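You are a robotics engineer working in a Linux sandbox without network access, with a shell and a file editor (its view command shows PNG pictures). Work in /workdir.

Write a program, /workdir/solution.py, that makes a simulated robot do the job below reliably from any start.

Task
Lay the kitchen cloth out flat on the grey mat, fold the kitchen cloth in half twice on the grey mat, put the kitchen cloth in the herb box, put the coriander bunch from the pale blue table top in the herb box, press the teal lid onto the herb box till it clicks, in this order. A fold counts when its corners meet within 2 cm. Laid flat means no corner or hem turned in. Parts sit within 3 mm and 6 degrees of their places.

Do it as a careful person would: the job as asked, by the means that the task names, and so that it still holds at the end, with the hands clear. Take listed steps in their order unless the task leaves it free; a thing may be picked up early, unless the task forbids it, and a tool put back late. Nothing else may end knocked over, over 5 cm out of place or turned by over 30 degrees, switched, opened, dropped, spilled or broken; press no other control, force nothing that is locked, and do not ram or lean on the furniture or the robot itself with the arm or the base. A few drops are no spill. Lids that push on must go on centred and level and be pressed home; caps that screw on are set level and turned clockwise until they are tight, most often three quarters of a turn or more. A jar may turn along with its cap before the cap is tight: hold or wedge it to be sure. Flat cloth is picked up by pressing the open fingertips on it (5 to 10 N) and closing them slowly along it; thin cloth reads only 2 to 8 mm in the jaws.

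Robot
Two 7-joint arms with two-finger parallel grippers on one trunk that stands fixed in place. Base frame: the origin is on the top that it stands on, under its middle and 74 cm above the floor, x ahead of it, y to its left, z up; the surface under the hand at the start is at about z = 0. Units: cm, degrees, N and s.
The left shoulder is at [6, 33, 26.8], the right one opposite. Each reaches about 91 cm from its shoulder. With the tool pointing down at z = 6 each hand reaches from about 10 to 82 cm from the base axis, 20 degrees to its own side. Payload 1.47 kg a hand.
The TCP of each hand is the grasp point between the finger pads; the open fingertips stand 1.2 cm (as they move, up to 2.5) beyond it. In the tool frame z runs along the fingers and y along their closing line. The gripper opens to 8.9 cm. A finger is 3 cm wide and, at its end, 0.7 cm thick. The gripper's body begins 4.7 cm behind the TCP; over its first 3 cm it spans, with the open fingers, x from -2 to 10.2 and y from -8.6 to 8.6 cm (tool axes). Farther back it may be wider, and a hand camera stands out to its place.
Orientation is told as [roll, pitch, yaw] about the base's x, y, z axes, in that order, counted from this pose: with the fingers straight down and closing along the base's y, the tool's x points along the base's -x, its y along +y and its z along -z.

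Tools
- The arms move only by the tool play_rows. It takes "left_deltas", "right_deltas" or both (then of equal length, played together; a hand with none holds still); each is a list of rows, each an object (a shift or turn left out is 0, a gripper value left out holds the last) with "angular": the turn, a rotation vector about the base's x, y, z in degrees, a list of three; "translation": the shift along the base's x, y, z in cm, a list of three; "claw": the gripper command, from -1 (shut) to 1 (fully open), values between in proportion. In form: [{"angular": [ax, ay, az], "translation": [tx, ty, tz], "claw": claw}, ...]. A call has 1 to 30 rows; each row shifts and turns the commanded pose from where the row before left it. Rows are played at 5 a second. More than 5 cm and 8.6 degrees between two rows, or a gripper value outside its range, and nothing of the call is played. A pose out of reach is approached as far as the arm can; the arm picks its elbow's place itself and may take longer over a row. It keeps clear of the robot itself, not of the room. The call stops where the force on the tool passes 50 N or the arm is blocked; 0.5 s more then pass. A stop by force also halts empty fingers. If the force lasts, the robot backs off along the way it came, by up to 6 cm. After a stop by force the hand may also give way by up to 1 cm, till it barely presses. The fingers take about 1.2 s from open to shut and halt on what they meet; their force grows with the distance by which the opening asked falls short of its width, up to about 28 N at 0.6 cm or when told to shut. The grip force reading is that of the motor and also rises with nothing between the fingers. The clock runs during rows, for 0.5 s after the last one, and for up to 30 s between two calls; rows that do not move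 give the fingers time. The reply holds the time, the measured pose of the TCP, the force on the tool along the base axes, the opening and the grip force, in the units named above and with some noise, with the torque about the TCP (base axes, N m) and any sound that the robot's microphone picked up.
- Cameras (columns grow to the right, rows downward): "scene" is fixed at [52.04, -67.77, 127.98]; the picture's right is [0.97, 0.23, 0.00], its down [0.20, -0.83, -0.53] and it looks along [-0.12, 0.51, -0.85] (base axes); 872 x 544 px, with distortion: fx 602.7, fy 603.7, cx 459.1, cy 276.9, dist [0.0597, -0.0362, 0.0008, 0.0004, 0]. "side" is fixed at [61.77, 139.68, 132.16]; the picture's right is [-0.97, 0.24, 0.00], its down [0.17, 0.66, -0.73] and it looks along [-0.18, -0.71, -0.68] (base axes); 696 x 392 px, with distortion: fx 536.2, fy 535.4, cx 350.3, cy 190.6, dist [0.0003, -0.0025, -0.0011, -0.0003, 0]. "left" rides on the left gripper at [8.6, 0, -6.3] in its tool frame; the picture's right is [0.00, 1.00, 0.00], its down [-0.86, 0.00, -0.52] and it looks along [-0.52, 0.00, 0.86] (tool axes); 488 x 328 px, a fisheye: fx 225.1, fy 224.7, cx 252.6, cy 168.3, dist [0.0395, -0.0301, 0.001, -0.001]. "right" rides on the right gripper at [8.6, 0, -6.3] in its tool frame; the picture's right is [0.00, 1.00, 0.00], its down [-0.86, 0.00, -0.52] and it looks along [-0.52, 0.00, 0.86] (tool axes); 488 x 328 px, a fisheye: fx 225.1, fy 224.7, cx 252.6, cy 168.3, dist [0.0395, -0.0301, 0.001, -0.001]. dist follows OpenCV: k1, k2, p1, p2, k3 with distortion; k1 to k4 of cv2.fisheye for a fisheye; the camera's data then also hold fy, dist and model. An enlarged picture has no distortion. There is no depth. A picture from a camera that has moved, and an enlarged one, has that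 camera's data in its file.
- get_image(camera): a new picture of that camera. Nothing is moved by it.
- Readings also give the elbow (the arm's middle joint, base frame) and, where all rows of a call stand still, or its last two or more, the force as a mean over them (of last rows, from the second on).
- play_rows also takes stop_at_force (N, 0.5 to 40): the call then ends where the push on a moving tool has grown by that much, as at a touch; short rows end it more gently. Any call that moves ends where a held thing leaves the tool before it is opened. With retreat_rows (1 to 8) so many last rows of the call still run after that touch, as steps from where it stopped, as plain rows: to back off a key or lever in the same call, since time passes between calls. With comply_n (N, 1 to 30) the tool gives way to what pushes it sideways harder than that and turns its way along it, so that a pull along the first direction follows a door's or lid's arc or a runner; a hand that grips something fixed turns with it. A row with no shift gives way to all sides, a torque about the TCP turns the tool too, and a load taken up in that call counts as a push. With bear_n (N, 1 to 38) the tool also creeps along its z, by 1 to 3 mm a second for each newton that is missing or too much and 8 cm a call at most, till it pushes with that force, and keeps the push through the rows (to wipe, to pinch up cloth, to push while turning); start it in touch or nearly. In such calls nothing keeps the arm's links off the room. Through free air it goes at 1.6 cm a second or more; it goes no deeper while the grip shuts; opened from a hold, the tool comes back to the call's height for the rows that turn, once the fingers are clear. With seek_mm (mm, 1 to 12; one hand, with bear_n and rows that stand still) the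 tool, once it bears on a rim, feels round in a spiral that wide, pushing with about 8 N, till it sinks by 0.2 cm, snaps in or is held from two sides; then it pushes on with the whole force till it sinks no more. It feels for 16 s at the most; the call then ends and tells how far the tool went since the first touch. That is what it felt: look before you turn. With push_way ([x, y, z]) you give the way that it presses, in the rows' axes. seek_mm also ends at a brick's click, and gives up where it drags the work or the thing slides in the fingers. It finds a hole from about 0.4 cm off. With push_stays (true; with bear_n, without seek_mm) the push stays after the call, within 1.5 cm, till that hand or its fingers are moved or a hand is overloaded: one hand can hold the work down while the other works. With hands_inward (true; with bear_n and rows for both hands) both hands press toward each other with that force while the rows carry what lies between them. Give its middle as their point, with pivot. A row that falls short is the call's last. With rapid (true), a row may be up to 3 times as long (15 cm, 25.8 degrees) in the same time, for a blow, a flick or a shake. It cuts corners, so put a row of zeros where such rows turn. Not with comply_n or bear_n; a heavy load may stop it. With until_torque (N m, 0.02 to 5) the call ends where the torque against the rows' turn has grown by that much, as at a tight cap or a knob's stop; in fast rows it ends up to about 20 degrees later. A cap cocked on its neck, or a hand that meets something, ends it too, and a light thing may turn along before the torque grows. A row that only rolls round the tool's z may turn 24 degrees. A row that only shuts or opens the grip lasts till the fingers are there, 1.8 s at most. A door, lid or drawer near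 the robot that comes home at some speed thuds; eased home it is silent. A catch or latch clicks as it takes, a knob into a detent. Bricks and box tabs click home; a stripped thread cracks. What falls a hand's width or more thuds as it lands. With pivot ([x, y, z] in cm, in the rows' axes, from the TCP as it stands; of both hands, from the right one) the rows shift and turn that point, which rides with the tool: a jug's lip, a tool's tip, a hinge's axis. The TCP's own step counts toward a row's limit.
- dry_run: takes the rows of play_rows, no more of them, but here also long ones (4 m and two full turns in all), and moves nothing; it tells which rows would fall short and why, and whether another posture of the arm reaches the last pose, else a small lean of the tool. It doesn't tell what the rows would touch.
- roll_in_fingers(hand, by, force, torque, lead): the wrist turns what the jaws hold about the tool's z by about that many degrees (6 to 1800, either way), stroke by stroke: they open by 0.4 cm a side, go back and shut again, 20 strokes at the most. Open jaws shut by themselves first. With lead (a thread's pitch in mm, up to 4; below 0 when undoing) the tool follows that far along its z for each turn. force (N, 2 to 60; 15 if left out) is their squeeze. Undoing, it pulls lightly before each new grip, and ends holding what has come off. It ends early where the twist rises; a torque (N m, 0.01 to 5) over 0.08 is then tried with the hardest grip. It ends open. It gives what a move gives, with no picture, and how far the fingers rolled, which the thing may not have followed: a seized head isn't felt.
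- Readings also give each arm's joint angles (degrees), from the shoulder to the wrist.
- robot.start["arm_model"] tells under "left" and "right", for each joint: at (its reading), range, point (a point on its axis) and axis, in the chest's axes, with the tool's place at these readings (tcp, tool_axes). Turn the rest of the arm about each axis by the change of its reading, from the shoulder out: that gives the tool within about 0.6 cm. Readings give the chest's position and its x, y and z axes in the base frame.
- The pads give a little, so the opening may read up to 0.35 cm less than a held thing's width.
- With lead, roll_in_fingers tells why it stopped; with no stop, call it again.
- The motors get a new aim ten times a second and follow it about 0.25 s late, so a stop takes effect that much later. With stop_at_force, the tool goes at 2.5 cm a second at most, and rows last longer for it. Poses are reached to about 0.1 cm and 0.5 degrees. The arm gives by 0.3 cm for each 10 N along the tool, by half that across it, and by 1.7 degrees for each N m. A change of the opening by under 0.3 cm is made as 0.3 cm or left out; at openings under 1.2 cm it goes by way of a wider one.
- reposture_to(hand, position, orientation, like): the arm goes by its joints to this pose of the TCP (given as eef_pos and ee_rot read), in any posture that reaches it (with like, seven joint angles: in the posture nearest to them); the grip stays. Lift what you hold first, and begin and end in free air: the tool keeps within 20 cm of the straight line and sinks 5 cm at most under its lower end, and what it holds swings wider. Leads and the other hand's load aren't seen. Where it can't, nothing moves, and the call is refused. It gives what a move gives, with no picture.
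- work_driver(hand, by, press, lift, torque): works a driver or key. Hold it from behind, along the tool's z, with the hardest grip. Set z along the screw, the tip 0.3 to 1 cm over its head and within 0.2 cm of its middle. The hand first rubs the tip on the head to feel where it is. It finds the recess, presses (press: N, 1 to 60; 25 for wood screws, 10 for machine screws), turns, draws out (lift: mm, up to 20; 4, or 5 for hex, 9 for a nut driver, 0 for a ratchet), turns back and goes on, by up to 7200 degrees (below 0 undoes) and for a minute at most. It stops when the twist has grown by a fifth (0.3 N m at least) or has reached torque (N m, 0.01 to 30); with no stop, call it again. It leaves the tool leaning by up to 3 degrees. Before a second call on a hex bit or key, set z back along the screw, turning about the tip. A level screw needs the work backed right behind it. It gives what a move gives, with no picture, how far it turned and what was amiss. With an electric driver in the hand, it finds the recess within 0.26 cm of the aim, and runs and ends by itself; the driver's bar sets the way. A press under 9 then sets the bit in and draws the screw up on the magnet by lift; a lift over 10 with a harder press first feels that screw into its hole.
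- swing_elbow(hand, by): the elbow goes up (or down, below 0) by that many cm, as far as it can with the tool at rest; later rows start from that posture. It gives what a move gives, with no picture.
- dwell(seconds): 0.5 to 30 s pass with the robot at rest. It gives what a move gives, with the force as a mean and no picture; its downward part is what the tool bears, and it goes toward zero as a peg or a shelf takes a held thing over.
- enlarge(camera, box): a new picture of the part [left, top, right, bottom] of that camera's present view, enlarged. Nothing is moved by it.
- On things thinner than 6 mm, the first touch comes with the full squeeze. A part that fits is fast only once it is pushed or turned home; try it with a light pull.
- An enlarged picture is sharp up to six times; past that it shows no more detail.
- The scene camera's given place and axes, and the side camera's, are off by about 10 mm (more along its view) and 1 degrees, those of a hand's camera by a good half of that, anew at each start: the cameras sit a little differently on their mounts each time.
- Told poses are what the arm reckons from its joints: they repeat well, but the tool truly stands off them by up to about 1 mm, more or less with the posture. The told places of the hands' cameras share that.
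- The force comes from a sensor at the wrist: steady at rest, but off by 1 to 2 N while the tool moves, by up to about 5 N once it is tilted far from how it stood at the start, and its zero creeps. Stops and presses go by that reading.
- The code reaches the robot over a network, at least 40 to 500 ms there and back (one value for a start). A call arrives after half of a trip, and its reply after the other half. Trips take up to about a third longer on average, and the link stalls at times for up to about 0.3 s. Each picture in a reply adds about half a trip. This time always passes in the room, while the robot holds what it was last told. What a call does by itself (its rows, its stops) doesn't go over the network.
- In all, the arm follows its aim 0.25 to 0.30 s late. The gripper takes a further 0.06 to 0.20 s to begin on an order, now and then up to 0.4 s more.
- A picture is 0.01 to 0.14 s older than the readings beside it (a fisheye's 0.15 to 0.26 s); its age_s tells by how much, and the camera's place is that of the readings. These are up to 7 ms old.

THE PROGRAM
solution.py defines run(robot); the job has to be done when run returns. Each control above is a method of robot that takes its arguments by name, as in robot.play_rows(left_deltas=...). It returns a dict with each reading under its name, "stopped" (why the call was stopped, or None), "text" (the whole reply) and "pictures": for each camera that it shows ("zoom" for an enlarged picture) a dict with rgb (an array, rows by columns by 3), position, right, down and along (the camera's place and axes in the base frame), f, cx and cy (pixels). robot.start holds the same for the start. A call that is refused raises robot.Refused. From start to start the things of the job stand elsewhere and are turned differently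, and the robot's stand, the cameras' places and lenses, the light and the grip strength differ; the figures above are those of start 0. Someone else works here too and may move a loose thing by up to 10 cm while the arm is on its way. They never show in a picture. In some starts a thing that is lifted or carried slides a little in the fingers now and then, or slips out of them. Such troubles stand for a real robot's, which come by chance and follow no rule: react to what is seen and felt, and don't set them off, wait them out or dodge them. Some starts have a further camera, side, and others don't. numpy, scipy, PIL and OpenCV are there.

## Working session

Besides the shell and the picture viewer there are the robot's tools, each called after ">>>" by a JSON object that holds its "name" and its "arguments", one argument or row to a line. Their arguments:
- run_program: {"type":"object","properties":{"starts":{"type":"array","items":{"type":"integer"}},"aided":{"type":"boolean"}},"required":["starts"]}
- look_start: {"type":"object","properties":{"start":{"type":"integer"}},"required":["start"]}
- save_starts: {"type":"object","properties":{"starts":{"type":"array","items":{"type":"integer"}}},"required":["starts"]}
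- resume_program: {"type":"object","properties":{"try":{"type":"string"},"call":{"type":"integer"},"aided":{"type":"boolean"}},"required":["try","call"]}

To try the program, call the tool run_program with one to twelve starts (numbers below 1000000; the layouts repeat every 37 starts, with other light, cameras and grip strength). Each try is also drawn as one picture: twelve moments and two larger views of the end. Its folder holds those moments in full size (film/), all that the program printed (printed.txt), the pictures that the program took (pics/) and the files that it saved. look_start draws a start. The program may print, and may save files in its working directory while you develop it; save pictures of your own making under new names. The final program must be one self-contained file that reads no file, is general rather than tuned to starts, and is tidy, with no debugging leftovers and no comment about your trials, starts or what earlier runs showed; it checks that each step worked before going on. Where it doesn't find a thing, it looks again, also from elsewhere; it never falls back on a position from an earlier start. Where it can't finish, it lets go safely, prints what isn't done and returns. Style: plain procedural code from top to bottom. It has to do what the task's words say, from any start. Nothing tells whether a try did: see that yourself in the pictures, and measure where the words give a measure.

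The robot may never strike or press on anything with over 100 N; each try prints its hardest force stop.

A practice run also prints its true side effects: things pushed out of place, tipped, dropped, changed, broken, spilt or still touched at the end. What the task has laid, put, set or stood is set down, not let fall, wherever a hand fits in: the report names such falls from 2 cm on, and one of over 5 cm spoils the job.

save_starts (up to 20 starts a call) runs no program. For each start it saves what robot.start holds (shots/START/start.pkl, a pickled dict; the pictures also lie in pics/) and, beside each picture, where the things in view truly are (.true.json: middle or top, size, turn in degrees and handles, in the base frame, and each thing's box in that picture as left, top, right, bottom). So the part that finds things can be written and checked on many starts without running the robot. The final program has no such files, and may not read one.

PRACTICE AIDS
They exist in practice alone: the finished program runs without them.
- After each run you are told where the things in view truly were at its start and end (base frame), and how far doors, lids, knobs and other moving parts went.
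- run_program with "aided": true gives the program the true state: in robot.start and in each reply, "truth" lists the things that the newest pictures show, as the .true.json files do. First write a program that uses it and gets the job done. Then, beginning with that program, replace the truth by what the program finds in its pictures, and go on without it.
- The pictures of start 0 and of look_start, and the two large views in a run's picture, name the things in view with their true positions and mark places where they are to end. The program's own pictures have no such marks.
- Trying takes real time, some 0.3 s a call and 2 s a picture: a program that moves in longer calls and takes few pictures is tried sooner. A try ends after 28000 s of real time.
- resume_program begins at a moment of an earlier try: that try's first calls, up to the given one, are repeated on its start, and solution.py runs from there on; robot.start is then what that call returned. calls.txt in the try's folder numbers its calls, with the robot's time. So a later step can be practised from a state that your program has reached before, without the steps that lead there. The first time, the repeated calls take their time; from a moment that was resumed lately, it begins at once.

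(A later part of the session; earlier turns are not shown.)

```bash
cd /workdir; cat dev/core.py
```

```text
import cv2
import numpy as np
from scipy import ndimage, optimize
from scipy.spatial.transform import Rotation

HANDS = ("left", "right")
DOWN = np.diag([-1.0, 1.0, -1.0])
WRIST = 24.7
FULL_WIDTH = 8.9
HAND_BALLS = np.array([[0, 0, 0.5, 2.8], [0, 3, -6, 4.0], [0, -3, -6, 4.0], [8.6, 0, -6.3, 2.8], [-0.5, 0, -12, 5.5],
                       [0, 0, -19, 5.0], [0, 0, -25, 5.5]])
STILL = {"translation": [0.0, 0.0, 0.0]}
now = {}


class Trouble(Exception):
    pass


def unit(v):
    v = np.asarray(v, float)
    return v / max(np.linalg.norm(v), 1e-9)


def heading(v):
    return np.degrees(np.arctan2(v[1], v[0]))


def towards(angle):
    return np.array([np.cos(np.radians(angle)), np.sin(np.radians(angle))])


def wrap(angle, period=360.0):
    return (angle + period / 2) % period - period / 2


def axes_of(pose):
    lean = Rotation.from_rotvec([pose[5], -pose[4], 0], degrees=True)
    return (lean * Rotation.from_euler("z", pose[3], degrees=True)).as_matrix() @ DOWN


def shoulder(hand):
    return np.add(now["model"][hand]["point"][0], now["reading"]["chest position"])


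def bearing(hand, xy):
    return heading(np.asarray(xy[:2]) - shoulder(hand)[:2])


def pose_of(hand):
    reading = now["reading"]
    place = np.array(reading[hand + "_eef_pos"], float)
    turn = Rotation.from_euler("xyz", reading[hand + "_ee_rot"], degrees=True)
    fingers = turn.apply([0, 0, -1.0])
    lean = unit(fingers[:2]) * np.degrees(np.arccos(np.clip(-fingers[2], -1, 1)))
    rest = Rotation.from_rotvec([lean[1], -lean[0], 0], degrees=True).inv() * turn
    yaw = heading(rest.apply([1.0, 0, 0]))
    wrist = reading[hand + "_joint angles"][6] * np.sign(now["model"][hand]["axis"][6][2])
    guess = bearing(hand, place) + wrist - 180
    return np.r_[place, guess + wrap(yaw - guess), lean]


def span(hand, pose):
    fingers = axes_of(pose)[:, 2]
    arm = pose[:3] - WRIST * fingers - shoulder(hand)
    return np.linalg.norm(arm - 7.6 * unit(arm - fingers * (arm @ fingers)))


def aim(hand, xy, z, yaw, lean=(0, 0), period=360.0):
    middle = bearing(hand, xy) - 180
    pose = np.r_[xy[0], xy[1], z, middle + wrap(yaw - middle, period), lean]
    outward = towards(bearing(hand, xy))
    for _ in range(45):
        length = span(hand, pose)
        if 16.5 < length < 61:
            break
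        pose[4:] += outward if length >= 61 else -outward
    return pose


def arm_balls(hand, pose):
    """Balls (x, y, z, radius) that cover the hand and the forearm, with the elbow up."""
    axes, base = axes_of(pose), shoulder(hand)
    arm = pose[:3] - WRIST * axes[:, 2] - base
    wrist = arm - 7.6 * unit(arm - axes[:, 2] * (arm @ axes[:, 2]))
    length = np.linalg.norm(wrist)
    along = np.clip((length ** 2 + 29.8 ** 2 - 35.1 ** 2) / (2 * length), -29.8, 29.8)
    elbow = unit(wrist) * along + unit([0, 0, 1] - unit(wrist) * unit(wrist)[2]) * np.sqrt(29.8 ** 2 - along ** 2)
    forearm = np.c_[base + np.linspace(wrist, elbow, 5), np.full(5, 6.5)]
    return np.vstack([np.c_[pose[:3] + HAND_BALLS[:, :3] @ axes.T, HAND_BALLS[:, 3]], forearm])


def gap_between(first, second):
    return np.min(np.linalg.norm(first[:, None, :3] - second[None, :, :3], axis=2) - first[:, 3:] - second[:, 3])


def clearance(left_poses, right_poses):
    return min(gap_between(arm_balls("left", left), arm_balls("right", right))
               for left, right in zip(left_poses, right_poses))


def strain(hand, pose):
    """How awkward a pose is: 0 for an easy one, 1 and more for one to avoid."""
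    twist = max(0, abs(pose[3] - bearing(hand, pose) + 180) - 100) / 35
    return twist ** 2 + np.abs(axes_of(pose)[2, :2]) @ [1.5, 5]


def raised(pose, z):
    return np.r_[pose[:2], z, pose[3:]]


def claw_for(width):
    return float(np.clip(2 * width / FULL_WIDTH - 1, -1, 1))


def play(rows, **options):
    count = len(next(iter(rows.values())))
    for first in range(0, count, 30):
        part = {hand + "_deltas": steps[first:first + 30] for hand, steps in rows.items()}
        now["reading"] = now["robot"].play_rows(**part, **options)
        if now["reading"]["stopped"]:
            break
    return now["reading"]["stopped"]


def move(paths, speed=24.0, widths=None, **options):
    """Take the hands through their lists of poses in step."""
    paths = {hand: np.vstack([pose_of(hand), path]) for hand, path in paths.items()}
    legs = np.array([np.diff(path, axis=0) for path in paths.values()])
    turn = np.abs(legs[:, :, 3]) + np.linalg.norm(legs[:, :, 4:], axis=2)
    cost = np.maximum(np.linalg.norm(legs[:, :, :3], axis=2) * 5 / speed, turn / 8.3).max(axis=0)
    marks = np.r_[0, np.cumsum(cost + 1e-6)]
    ticks = np.linspace(0, marks[-1], int(np.ceil(marks[-1])) + 1)
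    poses = {hand: np.stack([np.interp(ticks, marks, column) for column in path.T], axis=1)
             for hand, path in paths.items()}
    both = [poses.get(hand, [pose_of(hand)] * len(ticks)) for hand in HANDS]
    if clearance(*both) < min(0, clearance(both[0][:1], both[1][:1])) - 0.5:
        raise Trouble("the arms are in each other's way")
    rows = {hand: [] for hand in paths}
    for hand in paths:
        for before, after in zip(poses[hand], poses[hand][1:]):
            turn = Rotation.from_matrix(axes_of(after) @ axes_of(before).T).as_rotvec(degrees=True)
            row = {"translation": (after[:3] - before[:3]).tolist(), "angular": turn.tolist()}
            if widths and hand in widths:
                row["claw"] = claw_for(widths[hand])
            rows[hand].append(row)
    stopped = play(rows, **options)
    if stopped and not options and not ("left the tool" in stopped and min(map(width_of, paths)) > 3.5):
        raise Trouble(stopped)


def travel(goals, height=14.0, width=None):
    """Go up to a safe height, across, and down to the goal of each hand."""
    paths = {}
    for hand, goal in goals.items():
        here = pose_of(hand)
        start = here if here[2] > height else aim(hand, here, height, here[3], here[4:])
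        end = goal if goal[2] > height else aim(hand, goal, height, goal[3], goal[4:])
        paths[hand] = [start, *way_round(hand, start, end), goal]
    move(paths, widths=None if width is None else dict.fromkeys(goals, width))


def way_round(hand, start, end):
    """Poses from start to end that keep their distance from the hand's own shoulder."""
    base = shoulder(hand)[:2]
    least = min(24.0, *(np.linalg.norm(pose[:2] - base) for pose in (start, end)))
    poses = np.linspace(start, end, 7)[1:]
    for pose in poses:
        pose[:2] = base + unit(pose[:2] - base) * max(least, np.linalg.norm(pose[:2] - base))
    return poses


def set_jaws(hands, width):
    play({hand: [{"claw": claw_for(width)}] for hand in hands})


def rest(seconds):
    now["reading"] = now["robot"].dwell(seconds=seconds)


def backed(pose, distance):
    return np.r_[pose[:3] - distance * axes_of(pose)[:, 2], pose[3:]]


def width_of(hand):
    return now["reading"][hand + "_width"]


def force_on(hand):
    return np.array(now["reading"][hand + "_wrist_force"])


def joints_for(hand, pose):
    model = now["model"][hand]
    side = np.sign(model["axis"][0][2])
    angle = bearing(hand, pose)
    return [side * angle, 0, 0, 100, 0, 90, side * (angle - pose[3] - 180)]


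def settle_posture(hand, pose):
    angles = Rotation.from_matrix(axes_of(pose) @ DOWN).as_euler("xyz", degrees=True)
    now["reading"] = now["robot"].reposture_to(hand=hand, position=pose[:3].tolist(), orientation=angles.tolist(),
                                               like=[float(a) for a in joints_for(hand, pose)])


def project(picture, points):
    rays = np.asarray(points, float) - picture["position"]
    x, y, z = (rays @ picture[axis] for axis in ("right", "down", "along"))
    if picture.get("model") == "fisheye":
        radius = np.maximum(np.hypot(x, y), 1e-9)
        angle = np.arctan2(radius, z)
        scale = angle * np.polyval([*picture["dist"][3::-1], 1], angle ** 2) / radius
        scale = np.where(angle < 1.15, scale, 1e3)
        u, v = x * scale, y * scale
    else:
        z = np.maximum(z, 1e-3)
        u, v = x / z, y / z
        if picture.get("model") == "radial":
            k1, k2, p1, p2, k3 = picture["dist"]
            r2 = np.minimum(u * u + v * v, 2)
            gain = np.polyval([k3, k2, k1, 1], r2)
            u, v = u * gain + 2 * p1 * u * v + p2 * (r2 + 2 * u * u), v * gain + p1 * (r2 + 2 * v * v) + 2 * p2 * u * v
    return np.stack([picture["f"] * u + picture["cx"], picture.get("fy", picture["f"]) * v + picture["cy"]], axis=-1)


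def snap(camera):
    return now["robot"].get_image(camera=camera)["pictures"][camera]


CAMERA_IN_TOOL = np.array([8.6, 0.0, -6.3])
MAT_SIZE = (39.0, 35.0)
MAT_Z = 0.3


def corrected(picture, error=None):
    error = now["camera_error"][picture["hand"]] if error is None else error
    axes = np.stack([picture["right"], picture["down"], picture["along"]], axis=1)
    turned = axes @ Rotation.from_rotvec(error[3:], degrees=True).as_matrix()
    return dict(picture, position=picture["position"] + axes @ error[:3],
                right=turned[:, 0], down=turned[:, 1], along=turned[:, 2])


def sample(picture, points):
    """Colours at world points, and which of those points the picture shows."""
    pixels = project(picture, points).astype(np.float32)
    u, v = pixels[..., 0], pixels[..., 1]
    height, width = picture["rgb"].shape[:2]
    colours = cv2.remap(picture["rgb"].astype(np.float32), u, v, cv2.INTER_LINEAR, borderMode=cv2.BORDER_REPLICATE)
    rays = np.asarray(points, float) - picture["position"]
    side, low, deep = (rays @ picture[axis] for axis in ("right", "down", "along"))
    fingers = (low > 0.17 * deep) & (np.abs(side) > 0.3 * deep) | (low > 0.62 * deep)
    return colours, (u > 1) & (u < width - 2) & (v > 1) & (v < height - 2) & ~fingers


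def plane_view(picture, centre, half, step, origin, axes):
    """The picture laid out on a square of a plane; rows run along the plane's first axis and columns along its second."""
    ticks = np.arange(-half, half + step / 2, step)
    xy = np.stack(np.meshgrid(centre[0] + ticks, centre[1] + ticks, indexing="ij"), axis=-1)
    colours, seen = sample(picture, origin + xy @ axes)
    return {"rgb": colours, "seen": seen, "xy": xy, "step": step, "picture": picture}


def top_view(picture, centre, half, z, step):
    return plane_view(picture, centre, half, step, np.array([0, 0, z]), np.eye(3)[:2])


def tones(rgb):
    """Log brightness, red over blue, and red over green."""
    logs = np.log(rgb + 8.0)
    return logs.mean(axis=-1), logs[..., 0] - logs[..., 2], logs[..., 0] - logs[..., 1]


def frame_of(angle):
    return np.array([towards(angle), towards(angle + 90)])


def side_points(size, margin, spacing):
    """Points along the sides of a centred rectangle, their outward normals and the numbers of their sides."""
    points, normals, sides = [], [], []
    for side, normal in enumerate(np.array([[1.0, 0], [0, 1], [-1, 0], [0, -1]])):
        reach = size[1 - side % 2] / 2 - margin
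        for along in np.arange(-reach, reach + 1e-6, spacing):
            points.append(normal * size[side % 2] / 2 + along * np.abs(normal[::-1]))
            normals.append(normal)
            sides.append(side)
    return np.array(points), np.array(normals), np.array(sides)


def match_rectangle(view, field, size, gap):
    """The centre, turn and score of the rectangle across whose sides the field falls most evenly."""
    step, best = view["step"], (None, 0.0, -np.inf)
    points, normals, sides = side_points(size, 1.5, 1.5)
    pad = int(np.hypot(*size) / 2 / step + gap / step + 2)
    padded = np.pad(np.where(view["seen"], field, np.nan), pad, constant_values=np.nan).astype(np.float32)
    count = field.shape[0]
    for angle in range(0, 180, 3):
        totals = np.zeros((4, count, count), np.float32)
        inner = np.round((points - gap * normals) @ frame_of(angle) / step).astype(int) + pad
        outer = np.round((points + gap * normals) @ frame_of(angle) / step).astype(int) + pad
        for (a, b), (c, d), side in zip(inner, outer, sides):
            drop = padded[a:a + count, b:b + count] - padded[c:c + count, d:d + count]
            totals[side] += np.nan_to_num(np.clip(drop, -1, 1)) / np.sum(sides == side)
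        score = (totals.mean(axis=0) + totals.min(axis=0)) / 2
        index = np.unravel_index(np.argmax(score), score.shape)
        if score[index] > best[2]:
            best = (view["xy"][index], float(angle), float(score[index]))
    return best


def edge_points(picture, field_of, centre, angle, size, z, reach, least):
    """World points at which the field falls most steeply across the sides of a rectangle, with their sides."""
    points, normals, sides = side_points(size, 2.5, 0.5)
    offsets = np.arange(-reach, reach + 0.01, 0.05)
    lines = centre + (points[:, None] + offsets[None, :, None] * normals[:, None]) @ frame_of(angle)
    colours, seen = sample(picture, np.dstack([lines, np.full(lines.shape[:2], z)]))
    field = ndimage.gaussian_filter1d(field_of(colours), 1.0, axis=0)
    fall = -ndimage.gaussian_filter1d(field, 4.0, axis=1, order=1) * 10
    peak = fall.argmax(axis=1)
    rows = np.arange(len(peak))
    good = seen.all(axis=1) & (fall[rows, peak] > least) & (peak > 2) & (peak < len(offsets) - 3)
    return np.c_[lines[rows, peak], np.full(len(rows), z)][good], sides[good]


def side_misfit(points, sides, centre, angle, size):
    local = (points[:, :2] - centre) @ frame_of(angle).T
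    return local[np.arange(len(sides)), sides % 2] * np.where(sides < 2, 1, -1) - np.asarray(size)[sides % 2] / 2


def softened(misfit, slack):
    """Misfits with the large ones played down, for a fit that stray points do not pull off."""
    return np.sign(misfit) * slack * np.sqrt(np.log1p((misfit / slack) ** 2))


def to_plane(picture, rays, z):
    """Where rays, given in the camera's own axes, meet the plane at height z."""
    ways = rays @ np.stack([picture["right"], picture["down"], picture["along"]])
    return picture["position"] + ways * ((z - picture["position"][2]) / ways[:, 2:])


def rays_to(picture, points):
    return (points - picture["position"]) @ np.stack([picture["right"], picture["down"], picture["along"]], axis=1)


def mat_field(rgb):
    """High on the dark grey of the mat and low on the pale blue around it."""
    light, warm, _ = tones(rgb)
    return (np.clip(warm, -0.5, 0.4) - light) / 0.25


def spot_mat(picture):
    view = top_view(picture, picture["position"], 60, MAT_Z, 0.8)
    field = cv2.GaussianBlur(mat_field(view["rgb"]), (0, 0), 0.6)
    return match_rectangle(view, field, MAT_SIZE, 1.3)


def calibrate(pictures, centre, angle):
    """Fit the mat's rectangle and the mounting errors of both hand cameras to the mat's edges in several views."""
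    spread = np.tile([0.4, 0.4, 0.4, 0.5, 0.5, 0.5], 2)
    values = np.r_[centre, angle, MAT_SIZE, np.zeros(12)]

    def camera(picture, values):
        return corrected(picture, values[5:].reshape(2, 6)[HANDS.index(picture["hand"])])

    def misfit(values, edges, slack):
        off = np.concatenate([side_misfit(to_plane(camera(picture, values), rays, MAT_Z), sides, values[:2], values[2],
                                          values[3:5]) for picture, rays, sides in edges])
        return np.r_[softened(off, slack), 0.3 * values[5:] / spread, values[3:5] - MAT_SIZE]

    for reach, slack in ((3.0, 0.5), (1.4, 0.15), (0.8, 0.08)):
        edges = []
        for picture in pictures:
            view = camera(picture, values)
            points, sides = edge_points(view, mat_field, values[:2], values[2], values[3:5], MAT_Z, reach, 0.3)
            edges.append((picture, rays_to(view, points), sides))
        fit = optimize.least_squares(misfit, values, args=(edges, slack), x_scale="jac")
        values = fit.x
    now["camera_error"] = dict(zip(HANDS, values[5:].reshape(2, 6)))
    return {"centre": values[:2], "angle": values[2], "size": values[3:5], "misfit": np.median(np.abs(fit.fun))}


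def view_pose(hand, xy, height, yaw=180.0, lean=15.0):
    """A pose of the hand, as near as the arm gets, with its camera at this height over the place."""
    tilt = -lean * towards(yaw)
    offset = axes_of(np.r_[0, 0, 0, yaw, tilt]) @ CAMERA_IN_TOOL
    place = np.asarray(xy[:2]) - offset[:2]
    radius = np.linalg.norm(place - shoulder(hand)[:2])
    place = place + towards(bearing(hand, place)) * (np.clip(radius, 21, 68) - radius)
    return aim(hand, place, height - offset[2], yaw, tilt)


def shoot(hand, centre=None, half=None, z=0.0):
    """A picture from the hand's camera: all of its view, or enlarged on a square of the table."""
    if centre is None:
        return dict(snap(hand), hand=hand)
    pose = pose_of(hand)
    axes = axes_of(pose)
    lens = dict(now["lenses"][hand], position=pose[:3] + axes @ CAMERA_IN_TOOL, right=axes[:, 1],
                down=axes @ [-0.856, 0, -0.516], along=axes @ [-0.516, 0, 0.856])
    ring = [[*(np.asarray(centre[:2]) + 1.05 * half * towards(angle)), z] for angle in range(0, 360, 15)]
    pixels = np.clip(project(lens, ring), 0, lens["rgb"].shape[1::-1])
    box = [int(v) for v in (*pixels.min(axis=0), *pixels.max(axis=0))]
    return dict(now["robot"].enlarge(camera=hand, box=box)["pictures"]["zoom"], hand=hand)


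def park_pose(hand):
    """A place for the idle hand, high beside the mat."""
    middle = now["mat"]["centre"][1]
    return aim(hand, [36, max(middle + 36, 42) if hand == "left" else min(middle - 36, -10)], 33, -180)


def other(hand):
    return HANDS[1 - HANDS.index(hand)]


def look(hand, centre, half, z=MAT_Z, height=38.0, yaw=180.0):
    """Park the other hand, bring this one over the place and take an enlarged picture of it."""
    travel({hand: view_pose(hand, centre, height, yaw), other(hand): park_pose(other(hand))})
    return shoot(hand, centre, half, z)


def survey():
    """Bring both arms into a posture with the elbows up, find the mat and true up the hand cameras on its edges."""
    pictures = []
    for hand, y in (("left", 42), ("right", -10)):
        settle_posture(hand, aim(hand, [40, y], 45, -180, (20, 0)))
    for hand in HANDS:
        pictures.append(shoot(hand))
    centre, angle, score = max(map(spot_mat, pictures), key=lambda found: found[2])
    now["mat"] = {"centre": centre}
    views = []
    for hand in HANDS:
        middle = bearing(hand, centre) - 180
        for turn, height in ((-100, 36), (0, 38), (100, 32)):
            views.append(look(hand, centre, 28, height=height, yaw=middle + turn))
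    now["mat"] = calibrate(pictures + views, centre, angle)
    return pictures
```

```bash
cd /workdir; cat dev/cloth.py
```

```text
import itertools
from core import *

CLOTH_SIZE = (32.2, 25.0)
CHECK = 4.0
PINCH = 6.5
INWARD = {"left": -1.0, "right": 1.0}
FACING = {"left": -270.0, "right": -90.0}


def tidied(mask, radius):
    disc = cv2.getStructuringElement(cv2.MORPH_ELLIPSE, (2 * int(radius) + 1,) * 2)
    return cv2.morphologyEx(cv2.morphologyEx(mask.astype(np.uint8), cv2.MORPH_CLOSE, disc), cv2.MORPH_OPEN, disc) > 0


def cloth_mask(view):
    rgb = cv2.GaussianBlur(view["rgb"], (0, 0), 0.08 / view["step"] + 0.3)
    light, warm, red = tones(rgb)
    plain = view["seen"] & (warm < 0.35) & (light > 4)
    warm, red = warm - np.percentile(warm[plain], 75), red - np.percentile(red[plain], 75)
    checks = (red > 0.62) & view["seen"] & (light > 3.4)
    near = ndimage.distance_transform_edt(~checks) * view["step"] < 3.6
    mask = (warm > 0.33) & (red > 0.08) & near & view["seen"]
    labels, count = ndimage.label(tidied(mask, 0.3 / view["step"]))
    if not count:
        return None
    index = np.arange(1, count + 1)
    mix = np.minimum(ndimage.sum(checks, labels, index), ndimage.sum(red < 0.5, labels, index))
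    if mix.max() * view["step"] ** 2 < 8:
        return None
    return ndimage.binary_fill_holes(labels == index[mix.argmax()])


def outline_of(view, mask):
    """The mask's outline as world points 0.1 cm apart, counter-clockwise."""
    contours, _ = cv2.findContours(mask.astype(np.uint8), cv2.RETR_EXTERNAL, cv2.CHAIN_APPROX_NONE)
    pixels = max(contours, key=len)[:, 0]
    points = ndimage.gaussian_filter1d(view["xy"][pixels[:, 1], pixels[:, 0]], 1.5, axis=0, mode="wrap")
    if cv2.contourArea(points.astype(np.float32), oriented=True) < 0:
        points = points[::-1]
    run = np.r_[0, np.cumsum(np.linalg.norm(np.diff(points, axis=0), axis=1))]
    return np.stack([np.interp(np.arange(0, run[-1], 0.1), run, column) for column in points.T], axis=1)


def cross(a, b):
    return a[..., 0] * b[..., 1] - a[..., 1] * b[..., 0]


def find_tips(view, mask, outline):
    """The outline's convex tips; 'clean' tells how much each looks like one bare corner of the cloth."""
    ahead, behind = np.roll(outline, -25, axis=0) - outline, np.roll(outline, 25, axis=0) - outline
    opening = np.degrees(np.arctan2(cross(ahead, behind), np.sum(ahead * behind, axis=1))) % 360
    peaks = np.flatnonzero((opening < 145) & (opening == ndimage.minimum_filter1d(opening, 35, mode="wrap")))
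    red = ndimage.gaussian_filter(tones(view["rgb"])[2], 0.2 / view["step"])
    slope = np.gradient(red, axis=0) + 1j * np.gradient(red, axis=1)
    inside = ndimage.distance_transform_edt(mask) * view["step"] > 0.55
    tips = []
    for peak in peaks:
        sides, rough = [], 0.0
        for way in (1, -1):
            points = outline[(peak + way * np.arange(6, 42)) % len(outline)]
            _, spread, axes = np.linalg.svd(points - points.mean(axis=0), full_matrices=False)
            sides.append(axes[0] * np.sign(axes[0] @ (points[-1] - points[0])))
            rough = max(rough, spread[1] / 6)
        angle = (heading(sides[1]) - heading(sides[0])) % 360
        inward = towards(heading(sides[0]) + angle / 2)
        patch = slope[inside & (np.linalg.norm(view["xy"] - outline[peak], axis=-1) < 6)]
        grain = np.sum(patch ** 4 / (np.abs(patch) ** 2 + 1e-12)) / (np.sum(np.abs(patch) ** 2) + 1e-9)
        aligned = -np.real(grain * np.exp(-4j * np.radians(heading(inward))))
        clean = np.clip(aligned / 0.6, 0, 1) * np.exp(-((angle - 87) / 28) ** 2 - (rough / 0.25) ** 2)
        tips.append({"at": outline[peak], "inward": inward, "sides": sides, "angle": angle, "clean": clean,
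                     "aligned": aligned, "rough": rough})
    return tips


def check_runs_on(view, tip, size=12.0):
    """How well the check pattern at a tip carries on into the cloth, as it does where no other layer covers it."""
    red = ndimage.gaussian_filter(tones(view["rgb"])[2], 0.15 / view["step"])
    ticks = np.arange(0.6, 0.6 + size, 0.25)
    blocks = round(size / CHECK)
    best = -1.0
    for first, second, scale in itertools.product(range(-12, 13, 3), range(-12, 13, 3), (0.95, 1.0, 1.05)):
        axes = np.array([towards(heading(tip["inward"]) + angle) for angle in (first - 45, second + 45)])
        points = tip["at"] + scale * np.stack(np.meshgrid(ticks, ticks, indexing="ij"), axis=-1) @ axes
        patch = ndimage.map_coordinates(red, np.moveaxis(points - view["xy"][0, 0], -1, 0) / view["step"], order=1)
        wave = np.exp(2j * np.pi * ticks / CHECK)
        waves = np.array([(patch * along).reshape(blocks, -1, blocks, len(ticks) // blocks).mean(axis=(1, 3))
                          for along in (wave[:, None], wave[None])])
        waves = waves / np.maximum(np.abs(waves), 0.06)
        best = max(best, np.real(waves * np.conj(waves[:, :1, :1])).min(axis=0).mean())
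    return best


def read_cloth(view):
    mask = cloth_mask(view)
    if mask is None:
        return None
    outline = outline_of(view, mask)
    centre, size, angle = cv2.minAreaRect(outline.astype(np.float32))
    if size[0] < size[1]:
        size, angle = size[::-1], angle + 90
    whole = not np.any(ndimage.binary_dilation(mask, iterations=3) & ~ndimage.binary_erosion(view["seen"]))
    return {"view": view, "mask": mask, "outline": outline, "tips": find_tips(view, mask, outline), "whole": whole,
            "area": mask.sum() * view["step"] ** 2, "centre": np.array(centre), "size": np.array(size), "angle": angle}


def fit_sides(outline, centre, angle, size):
    """The parallelogram that follows most of an outline, and how far the outline stays from each of its corners."""
    def axes_for(values):
        return np.array([towards(values[2]), towards(values[2] + 90 - values[5])])

    def misfit(values):
        local = (outline[::4] - values[:2]) @ np.linalg.inv(axes_for(values))
        return np.r_[np.max(np.abs(local) - values[3:5] / 2, axis=1), values[5] / 40]

    values = optimize.least_squares(misfit, np.r_[centre, angle, size, 0], loss="cauchy", f_scale=0.25).x
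    corners = values[:2] + (np.array([[1, 1], [-1, 1], [-1, -1], [1, -1]]) * values[3:5] / 2) @ axes_for(values)
    gaps = np.linalg.norm(outline[None] - corners[:, None], axis=2).min(axis=1)
    return {"centre": values[:2], "angle": values[2], "size": values[3:5], "shear": values[5], "corners": corners,
            "gaps": gaps, "bulge": np.max(np.abs(misfit(values)))}


def cloth_places(pictures):
    """Where wide pictures show the cloth."""
    shapes = [read_cloth(top_view(corrected(picture), picture["position"], 55, 1.0, 0.25)) for picture in pictures]
    return [shape["centre"] for shape in shapes if shape]


def see_cloth(guess, half=26.0, z=0.6):
    """The cloth's shape as seen from above; the search widens if it is not where it was expected."""
    middle = now["mat"]["centre"]
    elsewhere = [middle, middle + [-8, 32], middle + [-8, -20]]
    for _ in range(7):
        picture = corrected(look("left", guess, half, z))
        shape = read_cloth(top_view(picture, guess, half, z, 0.12))
        if shape and shape["whole"]:
            return dict(shape, box=fit_sides(shape["outline"], shape["centre"], shape["angle"], shape["size"]))
        places = cloth_places([shoot("left")]) or [elsewhere[0]]
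        guess, half, elsewhere = places[0], 27.0, elsewhere[1:] + elsewhere[:1]
    raise Trouble("the cloth is not to be seen")


def ground_at(xy):
    mat = now["mat"]
    return MAT_Z * np.all(np.abs((xy - mat["centre"]) @ frame_of(mat["angle"]).T) < mat["size"] / 2)


def finger_reach(width):
    """How far the fingertips stand beyond the grasp point."""
    return 2.5 - 1.3 * (width / FULL_WIDTH) ** 1.5


def grip_pose(hand, xy, yaw, width, period=180.0, lean=(0, 0)):
    """The pose in which the fingertips, opened this wide, just meet the cloth at this place."""
    pose = aim(hand, xy, 3.0, yaw, lean, period)
    axes = axes_of(pose)
    height = ground_at(xy) + 0.2 + np.abs(axes[2, :2]) @ [1.5, width / 2 + 0.7]
    pose[:3] = np.r_[xy, height] - finger_reach(width) * axes[:, 2]
    return pose


def come_down(poses, width):
    travel({hand: raised(pose, pose[2] + 3.5) for hand, pose in poses.items()}, height=10, width=width)
    move({hand: [pose] for hand, pose in poses.items()}, speed=8)


def pinch(grips, width, ways=None):
    """Press the open fingertips on the cloth and close them along it; given a way, the finger on that side stays put."""
    come_down(grips, width)
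    play({hand: [STILL] * 2 for hand in grips}, bear_n=10)
    steps = np.linspace(width, 0, 7)[1:]
    play({hand: [{"claw": claw_for(step), "translation": [*(ways[hand] * width / 12 if ways else (0, 0)), 0.001]}
                 for step in steps] + [STILL] for hand in grips}, bear_n=10)
    need_hold(grips)


def spread(ways, width, pull=0.0):
    """With the shut fingertips pressed on the cloth, draw one the given way; the other follows by the pull only."""
    steps = np.linspace(0, width, 10)
    play({hand: [STILL] * 2 for hand in ways}, bear_n=8)
    play({hand: [{"claw": claw_for(after), "translation": [*(((after - before) / 2 + pull / 9) * way),
                                                            finger_reach(after) - finger_reach(before)]}
                 for before, after in zip(steps, steps[1:])] + [STILL] for hand, way in ways.items()}, bear_n=10)


def holds(hand):
    return 0.015 < width_of(hand) < 3.5


def need_hold(hands):
    if not all(holds(hand) for hand in hands):
        raise Trouble("the cloth is not in the fingers")


def let_go(hands, width=4.4):
    set_jaws(hands, width)
    move({hand: [backed(pose_of(hand), 8)] for hand in hands})


def put_cloth_down():
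    """Bring whatever the hands still hold of the cloth down on to the mat, and let go of it."""
    holders = [hand for hand in HANDS if holds(hand)]
    for hand in HANDS:
        if hand not in holders:
            let_go([hand], FULL_WIDTH)
            travel({hand: park_pose(hand)})
    middle = now["mat"]["centre"]
    if any(pose_of(hand)[2] > 6 for hand in holders):
        gap = hand_gap() if len(holders) == 2 else 0
        steps = [pair_poses(middle + [shift, 0], gap, 0, z, FACING) for shift, z in ((-6, 22), (6, 5))]
        move({hand: [step[hand] for step in steps] for hand in holders}, speed=15)
    if holders:
        let_go(holders)


def pair_poses(middle, gap, turn, z, yaws, lean=(0, 0)):
    """Poses of both hands, a gap apart on a line turned so far from the y axis."""
    half = gap / 2 * towards(90 + turn)
    return {"left": aim("left", middle + half, z, yaws["left"] + turn, lean),
            "right": aim("right", middle - half, z, yaws["right"] + turn, lean)}


def through(steps):
    return {hand: [step[hand] for step in steps] for hand in HANDS}


def pick_up(shape):
    """Pinch the cloth near a tip of its outline with the left hand, and lift it."""
    def grip_at(tip):
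        return grip_pose("left", tip["at"] + 3 * tip["inward"], heading(tip["inward"]), 5.0)

    def cost(tip):
        return strain("left", grip_at(tip)) - tip["clean"] - np.linalg.norm(tip["at"] - shape["centre"]) / 12

    grip = grip_at(min(shape["tips"], key=cost))
    pinch({"left": grip}, 5.0)
    top = hang_pose("left")
    move({"left": [aim("left", grip, 18, grip[3]), aim("left", (2 * grip[:2] + top[:2]) / 3, 42, grip[3])]})


def hang_place():
    return np.array([35.0, np.clip(now["mat"]["centre"][1], 6, 30)])


def hang_pose(hand, shift=0.0, z=57.0):
    pose = aim(hand, hang_place() + [7, 0], 57, FACING[hand], (0, 40 * INWARD[hand]))
    return pose + [shift - 7, 0, z - 57, 0, 0, 0]


def side_pose(hand, point, back):
    """The hand held level with its camera on top, pointing at a point from this far back."""
    way = 105 * INWARD[hand]
    return backed(np.r_[point, way - 180, 88 * towards(way)], back)


def hanging_tips(views, index):
    """The downward tips of the hanging cloth in one view; the other views show what lies behind it."""
    logs = [np.log(cv2.GaussianBlur(view["rgb"], (0, 0), 1.0) + 8) for view in views]
    warm = [log[..., 0] - log[..., 2] for log in logs]
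    change = np.min([np.abs(logs[index] - log).max(axis=-1) for log in logs if log is not logs[index]], axis=0)
    view = views[index]
    plain = np.median(np.min(warm, axis=0)[view["seen"]])
    mask = (warm[index] - np.min(warm, axis=0) > 0.22) | (change > 0.15) & (warm[index] > plain + 0.6)
    labels, count = ndimage.label(tidied(mask & view["seen"], 0.15 / view["step"]))
    if not count:
        return []
    mask = ndimage.binary_fill_holes(labels == 1 + np.bincount(labels.ravel())[1:].argmax())
    if mask.sum() * view["step"] ** 2 < 10:
        return []
    tips = [tip for tip in find_tips(view, mask, outline_of(view, mask)) if tip["inward"][1] > 0.2]
    return sorted(tips, key=lambda tip: tip["at"][1])[:4]


def meeting_point(starts, ends):
    """The point nearest to several rays, and its greatest distance from them."""
    across = np.array([np.eye(3) - np.outer(unit(end - start), unit(end - start)) for start, end in zip(starts, ends)])
    point = np.linalg.solve(across.sum(axis=0), np.einsum("nij,nj->i", across, starts))
    return point, np.linalg.norm(np.einsum("nij,nj->ni", across, point - starts), axis=1).max()


def lowest_tip(pictures, shifts, origin, axes):
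    """The lowest tip of the cloth, from pictures with the cloth shifted along x, and the way from it into the cloth."""
    views = [plane_view(picture, [0, 30], 26, 0.12, origin, axes) for picture in pictures]
    offsets = np.outer(shifts, [1.0, 0, 0])
    found = []
    for tips in itertools.product(*(hanging_tips(views, index) for index in range(len(views)))):
        point, miss = meeting_point(pictures[0]["position"] - offsets,
                                    origin + np.array([tip["at"] for tip in tips]) @ axes - offsets)
        if miss < 1.0 and np.linalg.norm((point - origin)[:2]) < 15 and point[2] > 5:
            found.append((point[2] + 6 * miss, point, unit(sum(tip["inward"] for tip in tips)) @ axes))
    return min(found, key=lambda entry: entry[0])[1:] if found else None


def watch_pose(hand):
    return side_pose(hand, np.r_[hang_place(), 29], 20)


def find_lowest(taker, height):
    """Show the hanging cloth to the other hand's camera, lower each time, till its lowest tip is found."""
    holder, watch = other(taker), watch_pose(taker)
    move({taker: [watch], holder: [hang_pose(holder, -7, height)]}, speed=20, widths={taker: FULL_WIDTH})
    if now["reading"][taker + "_elbow"][2] < 48:
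        now["reading"] = now["robot"].swing_elbow(hand=taker, by=30)
    for drop, shifts in ((0, (-7, 0, 7)), (5, (7, 0, -7)), (13, (-7, 0, 7))):
        pictures = []
        for shift in shifts:
            if pictures or drop:
                move({holder: [hang_pose(holder, shift, height - drop)]}, speed=7)
            rest(2.0 if pictures else 3.5)
            pictures.append(corrected(shoot(taker)))
        found = lowest_tip(pictures, shifts, np.r_[hang_place(), 0], np.array([axes_of(watch)[:, 1], [0, 0, 1]]))
        if found:
            return found[0] - hang_pose(holder, 0, height - drop)[:3], found[1]
    raise Trouble("no tip of the hanging cloth is to be seen")


def take_lowest(taker, depth, height):
    """Let the cloth hang from the other hand and take its lowest tip this deep; tells how long it hung."""
    holder = other(taker)
    drop, inward = find_lowest(taker, height)
    top = hang_pose(holder, np.clip(2 - drop[0], -7, 7), min(57, 23 - drop[2]))
    point = top[:3] + drop + depth * inward
    move({holder: [top], taker: [side_pose(taker, point, 14)]}, speed=7)
    rest(1.5)
    move({taker: [side_pose(taker, point, 1)]}, speed=10)
    set_jaws([taker], 0)
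    return np.linalg.norm(drop)


def hand_gap():
    return np.linalg.norm(pose_of("left")[:3] - pose_of("right")[:3])


def swing_round(stations, gap):
    """Take both hands through pairs of poses while they keep this gap, so that the cloth between them stays slack."""
    steps, before = [], {hand: pose_of(hand) for hand in HANDS}
    for after in stations:
        for share in np.linspace(0, 1, 7)[1:]:
            step = {hand: before[hand] + share * (after[hand] - before[hand]) for hand in HANDS}
            line = step["left"][:3] - step["right"][:3]
            for hand in HANDS:
                step[hand][:3] -= INWARD[hand] * (gap * unit(line) - line) / 2
            steps.append(step)
        before = after
    move(through(steps), speed=15)


def hand_over(taker):
    """Swing the hand that took the lowest tip up over the other one, which then lets go."""
    holder, gap = other(taker), max(hand_gap() - 3, 17)
    level = {hand: aim(hand, hang_place() - [0, INWARD[hand] * gap / 2], 38, FACING[hand], (0, 40 * INWARD[hand]))
             for hand in HANDS}
    top = hang_pose(taker, -4)
    below = side_pose(holder, top[:3] + gap * np.array([0.1, -0.35 * INWARD[holder], -0.93]), 0)
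    swing_round([level, {taker: top, holder: below}], gap)
    set_jaws([holder], FULL_WIDTH)
    move({holder: [backed(pose_of(holder), 10)]})


def stretch(middle, gap, z, yaws):
    """Draw the hands apart in small steps until the cloth between them is taut; gives the gap that just spans it."""
    def pull():
        return (force_on("right")[1] - force_on("left")[1]) / 2

    slack = pull()
    for _ in range(10):
        gap += 0.9
        move(through([pair_poses(middle, gap, 0, z, yaws)]), speed=4)
        need_hold(HANDS)
        if pull() - slack > 0.7:
            return gap - 0.2 - (pull() - slack) / 3
    return gap


def hold_diagonal(holder, passes):
    """Pass the cloth from hand to hand by its lowest tip until the hands hold opposite corners."""
    depth = 1.8
    for _ in range(7):
        taker = other(holder)
        length = take_lowest(taker, depth, 55 if passes else 49)
        need_hold([holder])
        if not holds(taker) or passes and width_of(taker) > 0.6 and depth == 1.8:
            depth = 0.9 if holds(taker) else 2.3
            let_go([taker], FULL_WIDTH)
        elif passes and length > 32.5:
            return
        else:
            hand_over(taker)
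            holder, passes, depth = taker, passes + 1, 1.8
    raise Trouble("the cloth does not come to hang from one corner")


def lay_triangle(free):
    """Trail the cloth, held by its diagonal, on to the mat; one hand lets go and finds the tip of the upper half."""
    middle, gap = now["mat"]["centre"] + [0, 2], hand_gap()
    swing_round([pair_poses(middle - [8, 0], gap - 3, 0, 29, FACING)], gap - 3)
    slope = ((-15, 27), (-9, 22), (2, 10), (8, 5.5), (13, 5))
    move(through([pair_poses(middle + [x, 0], gap + 3.3, 0, z, FACING) for x, z in slope]), speed=15)
    let_go([free])
    travel({free: view_pose(free, middle - [0, 9 * INWARD[free]], 36, -180 + 60 * INWARD[free])})
    view = top_view(corrected(shoot(free, middle + [2, 0], 17)), middle + [2, 0], 19, 0.7, 0.12)
    shape = read_cloth(view)
    tips = [dict(tip, upper=check_runs_on(view, tip)) for tip in (shape["tips"] if shape else [])
            if tip["inward"][0] > 0.5 and abs(tip["at"][1] - middle[1]) < 14 and 50 < tip["angle"] < 130]
    tips.sort(key=lambda tip: -tip["upper"])
    if tips and tips[0]["upper"] > min(0.85, tips[1]["upper"] + 0.4 if tips[1:] else 1):
        return tips[0]
    return None


def hem_grip(hand, tip, other_end, flip=0, period=180.0):
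    """The pose for a pinch along the hem that runs from a corner to the other end, and the way of that hem."""
    side = np.sign(cross(tip["inward"], other_end - tip["at"]))
    hem, edge = (towards(heading(tip["inward"]) + side * angle) for angle in (45, -45))
    return grip_pose(hand, tip["at"] + 4.5 * hem + 1.6 * edge, heading(hem) - 90 + flip, PINCH, period), hem


def plan_lay(grips, hems, way):
    """How to hang the cloth from a long edge and trail it over the mat, this way along x; hands with a hem are to pinch it."""
    middle, line = now["mat"]["centre"], grips["left"][:2] - grips["right"][:2]
    centre, turn = grips["right"][:2] + line / 2, wrap(heading(line) - 90)
    middle = middle + [0, sum(INWARD[hand] * 3.5 for hand in hems)]
    gap = min(np.linalg.norm(line) - 3.2 * len(hems), CLOTH_SIZE[0] - 7.5 * len(hems)) - 0.5
    start, end = middle - [18 * way, 0], middle + [11.3 * way, 0]
    yaws = {hand: 180 * round((grips[hand][3] - turn) / 180) if hand in hems else grips[hand][3] for hand in HANDS}
    lift = [{hand: aim(hand, centre + share * (start - centre) - INWARD[hand] * gap / 2 * towards(90 + turn * (1 - share)),
                       z, yaws[hand] + (1 - share) * (grips[hand][3] - yaws[hand]), (1 - share) * grips[hand][4:])
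             for hand in HANDS} for share, z in ((0.05, 10), (0.3, 18), (0.5, 24), (0.75, 27.5), (1, 28.5))]
    paths = through([grips, *lift, pair_poses(end, gap, 0, 3, yaws)])
    cost = abs(turn) / 150 + sum(strain(hand, path[0]) + 0.5 * strain(hand, path[-1]) for hand, path in paths.items())
    jump = max(np.abs(np.diff(path, axis=0)[:, 3]).max() for path in paths.values())
    if jump > 120 or clearance(*paths.values()) < 0:
        cost = np.inf
    return {"grips": {hand: grips[hand] for hand in hems}, "hems": hems, "lift": lift, "yaws": yaws, "start": start,
            "end": end, "gap": gap, "cost": cost}


def lay_cloth(plan):
    """Pinch up, hang and trail the cloth; the fingers open along the pinched corners, which smooths them out again."""
    start, end, yaws = plan["start"], plan["end"], plan["yaws"]
    pinch(plan["grips"], PINCH, plan["hems"])
    move(through(plan["lift"]), speed=15)
    gap = stretch(start, plan["gap"], 28.5, yaws)
    steps = [pair_poses(start + share * (end - start), gap, 0, z, yaws) for share, z in ((0.2, 24.5), (0.4, 19), (0.8, 7), (0.92, 4.6))]
    landings = {hand: grip_pose(hand, end - [0, INWARD[hand] * gap / 2], yaws[hand], 0, 360) for hand in HANDS}
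    move(through(steps + [landings]), speed=15)
    spread({hand: np.array([0, -INWARD[hand]]) for hand in plan["grips"]}, PINCH + 1)
    let_go(HANDS, PINCH + 1)


def open_out(shape):
    """Get two neighbouring corners of the heap into the hands, by way of its diagonal, and lay it out from them."""
    pick_up(shape)
    holder, passes, free = "left", 0, "left"
    for _ in range(4):
        hold_diagonal(holder, passes)
        tip = lay_triangle(free)
        holder, passes, held = other(free), 1, pose_of(other(free))
        if tip and (tip["at"][1] - now["mat"]["centre"][1] - 2) * INWARD[free] < 0:
            grip, hem = hem_grip(free, tip, held[:2])
            return lay_cloth(plan_lay({holder: held, free: grip}, {free: hem}, -1))
        move({holder: [raised(held, 20), aim(holder, (held[:2] + hang_place()) / 2, 42, held[3])], free: [park_pose(free)]})
        if tip:
            free = holder
    raise Trouble("no corner of the cloth comes to lie bare")


def best_edge(shape):
    """The best plan to lay the cloth anew, with the same face up, from the bare corners of a long edge; None if there is none."""
    best, most = None, 0.0
    for tips in itertools.permutations(shape["tips"], 2):
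        line = tips[0]["at"] - tips[1]["at"]
        clean = min(0.4, *(tip["clean"] for tip in tips))
        for way in (-1, 1):
            slant = max(abs(wrap(heading(tip["inward"]) - heading(line) - way * angle)) for tip, angle in zip(tips, (135, 45)))
            if abs(np.linalg.norm(line) - CLOTH_SIZE[0] + 1) > 2.5 or slant > 25 or clean < 0.08:
                continue
            for flips in itertools.product((0, 180), repeat=2):
                found = [hem_grip(hand, tip, end["at"], flip, 360) for hand, tip, end, flip in zip(HANDS, tips, tips[::-1], flips)]
                plan = plan_lay(*(dict(zip(HANDS, column)) for column in zip(*found)), way)
                merit = clean / (1 + plan["cost"] / 2)
                if plan["cost"] < 6 and merit > most:
                    best, most = plan, merit
    return best


def lies_open(shape):
    """Whether the cloth lies spread out on the mat, with its long side along y."""
    box, mat = shape["box"], now["mat"]
    inside = np.abs((box["corners"] - mat["centre"]) @ frame_of(mat["angle"]).T) < mat["size"] / 2 + 0.3
    return (np.all(np.abs(box["size"] - CLOTH_SIZE) < 1.1) and shape["area"] > 0.93 * np.prod(CLOTH_SIZE)
            and inside.all() and abs(wrap(box["angle"] - 90, 180)) < 15)


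def pull_corners(box, first, pull):
    """Smooth two opposite corners outward, and lengthen the diagonal between them by the pull."""
    corners = dict(zip(HANDS, sorted(box["corners"][first::2], key=lambda corner: -corner[1])))
    frame = frame_of(box["angle"])
    ways = {hand: unit(np.sign((corner - box["centre"]) @ frame.T) @ frame) for hand, corner in corners.items()}
    come_down({hand: grip_pose(hand, corners[hand] - 6 * way, heading(way) - 90, 0) for hand, way in ways.items()}, 0)
    spread(ways, 6.0, pull / 2)
    let_go(HANDS, 6.0)


def flatten(guess):
    """Work the cloth out until it lies flat on the mat; gives its shape."""
    lays = presses = 0
    for _ in range(14):
        shape = see_cloth(guess)
        guess, gap = now["mat"]["centre"], shape["box"]["gaps"].max()
        if lies_open(shape) and gap < (1.6 if presses >= 2 else 1.2):
            return shape
        try:
            if lies_open(shape) and gap < 3 and presses < 3:
                presses += 1
                pull_corners(shape["box"], shape["box"]["gaps"].argmax() % 2, 0.5)
                continue
            plan = best_edge(shape) if lays < 4 else None
            lays, presses = lays + 1 if plan else 0, 0
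            lay_cloth(plan) if plan else open_out(shape)
        except Trouble:
            put_cloth_down()
    raise Trouble("the cloth does not come to lie flat")
```

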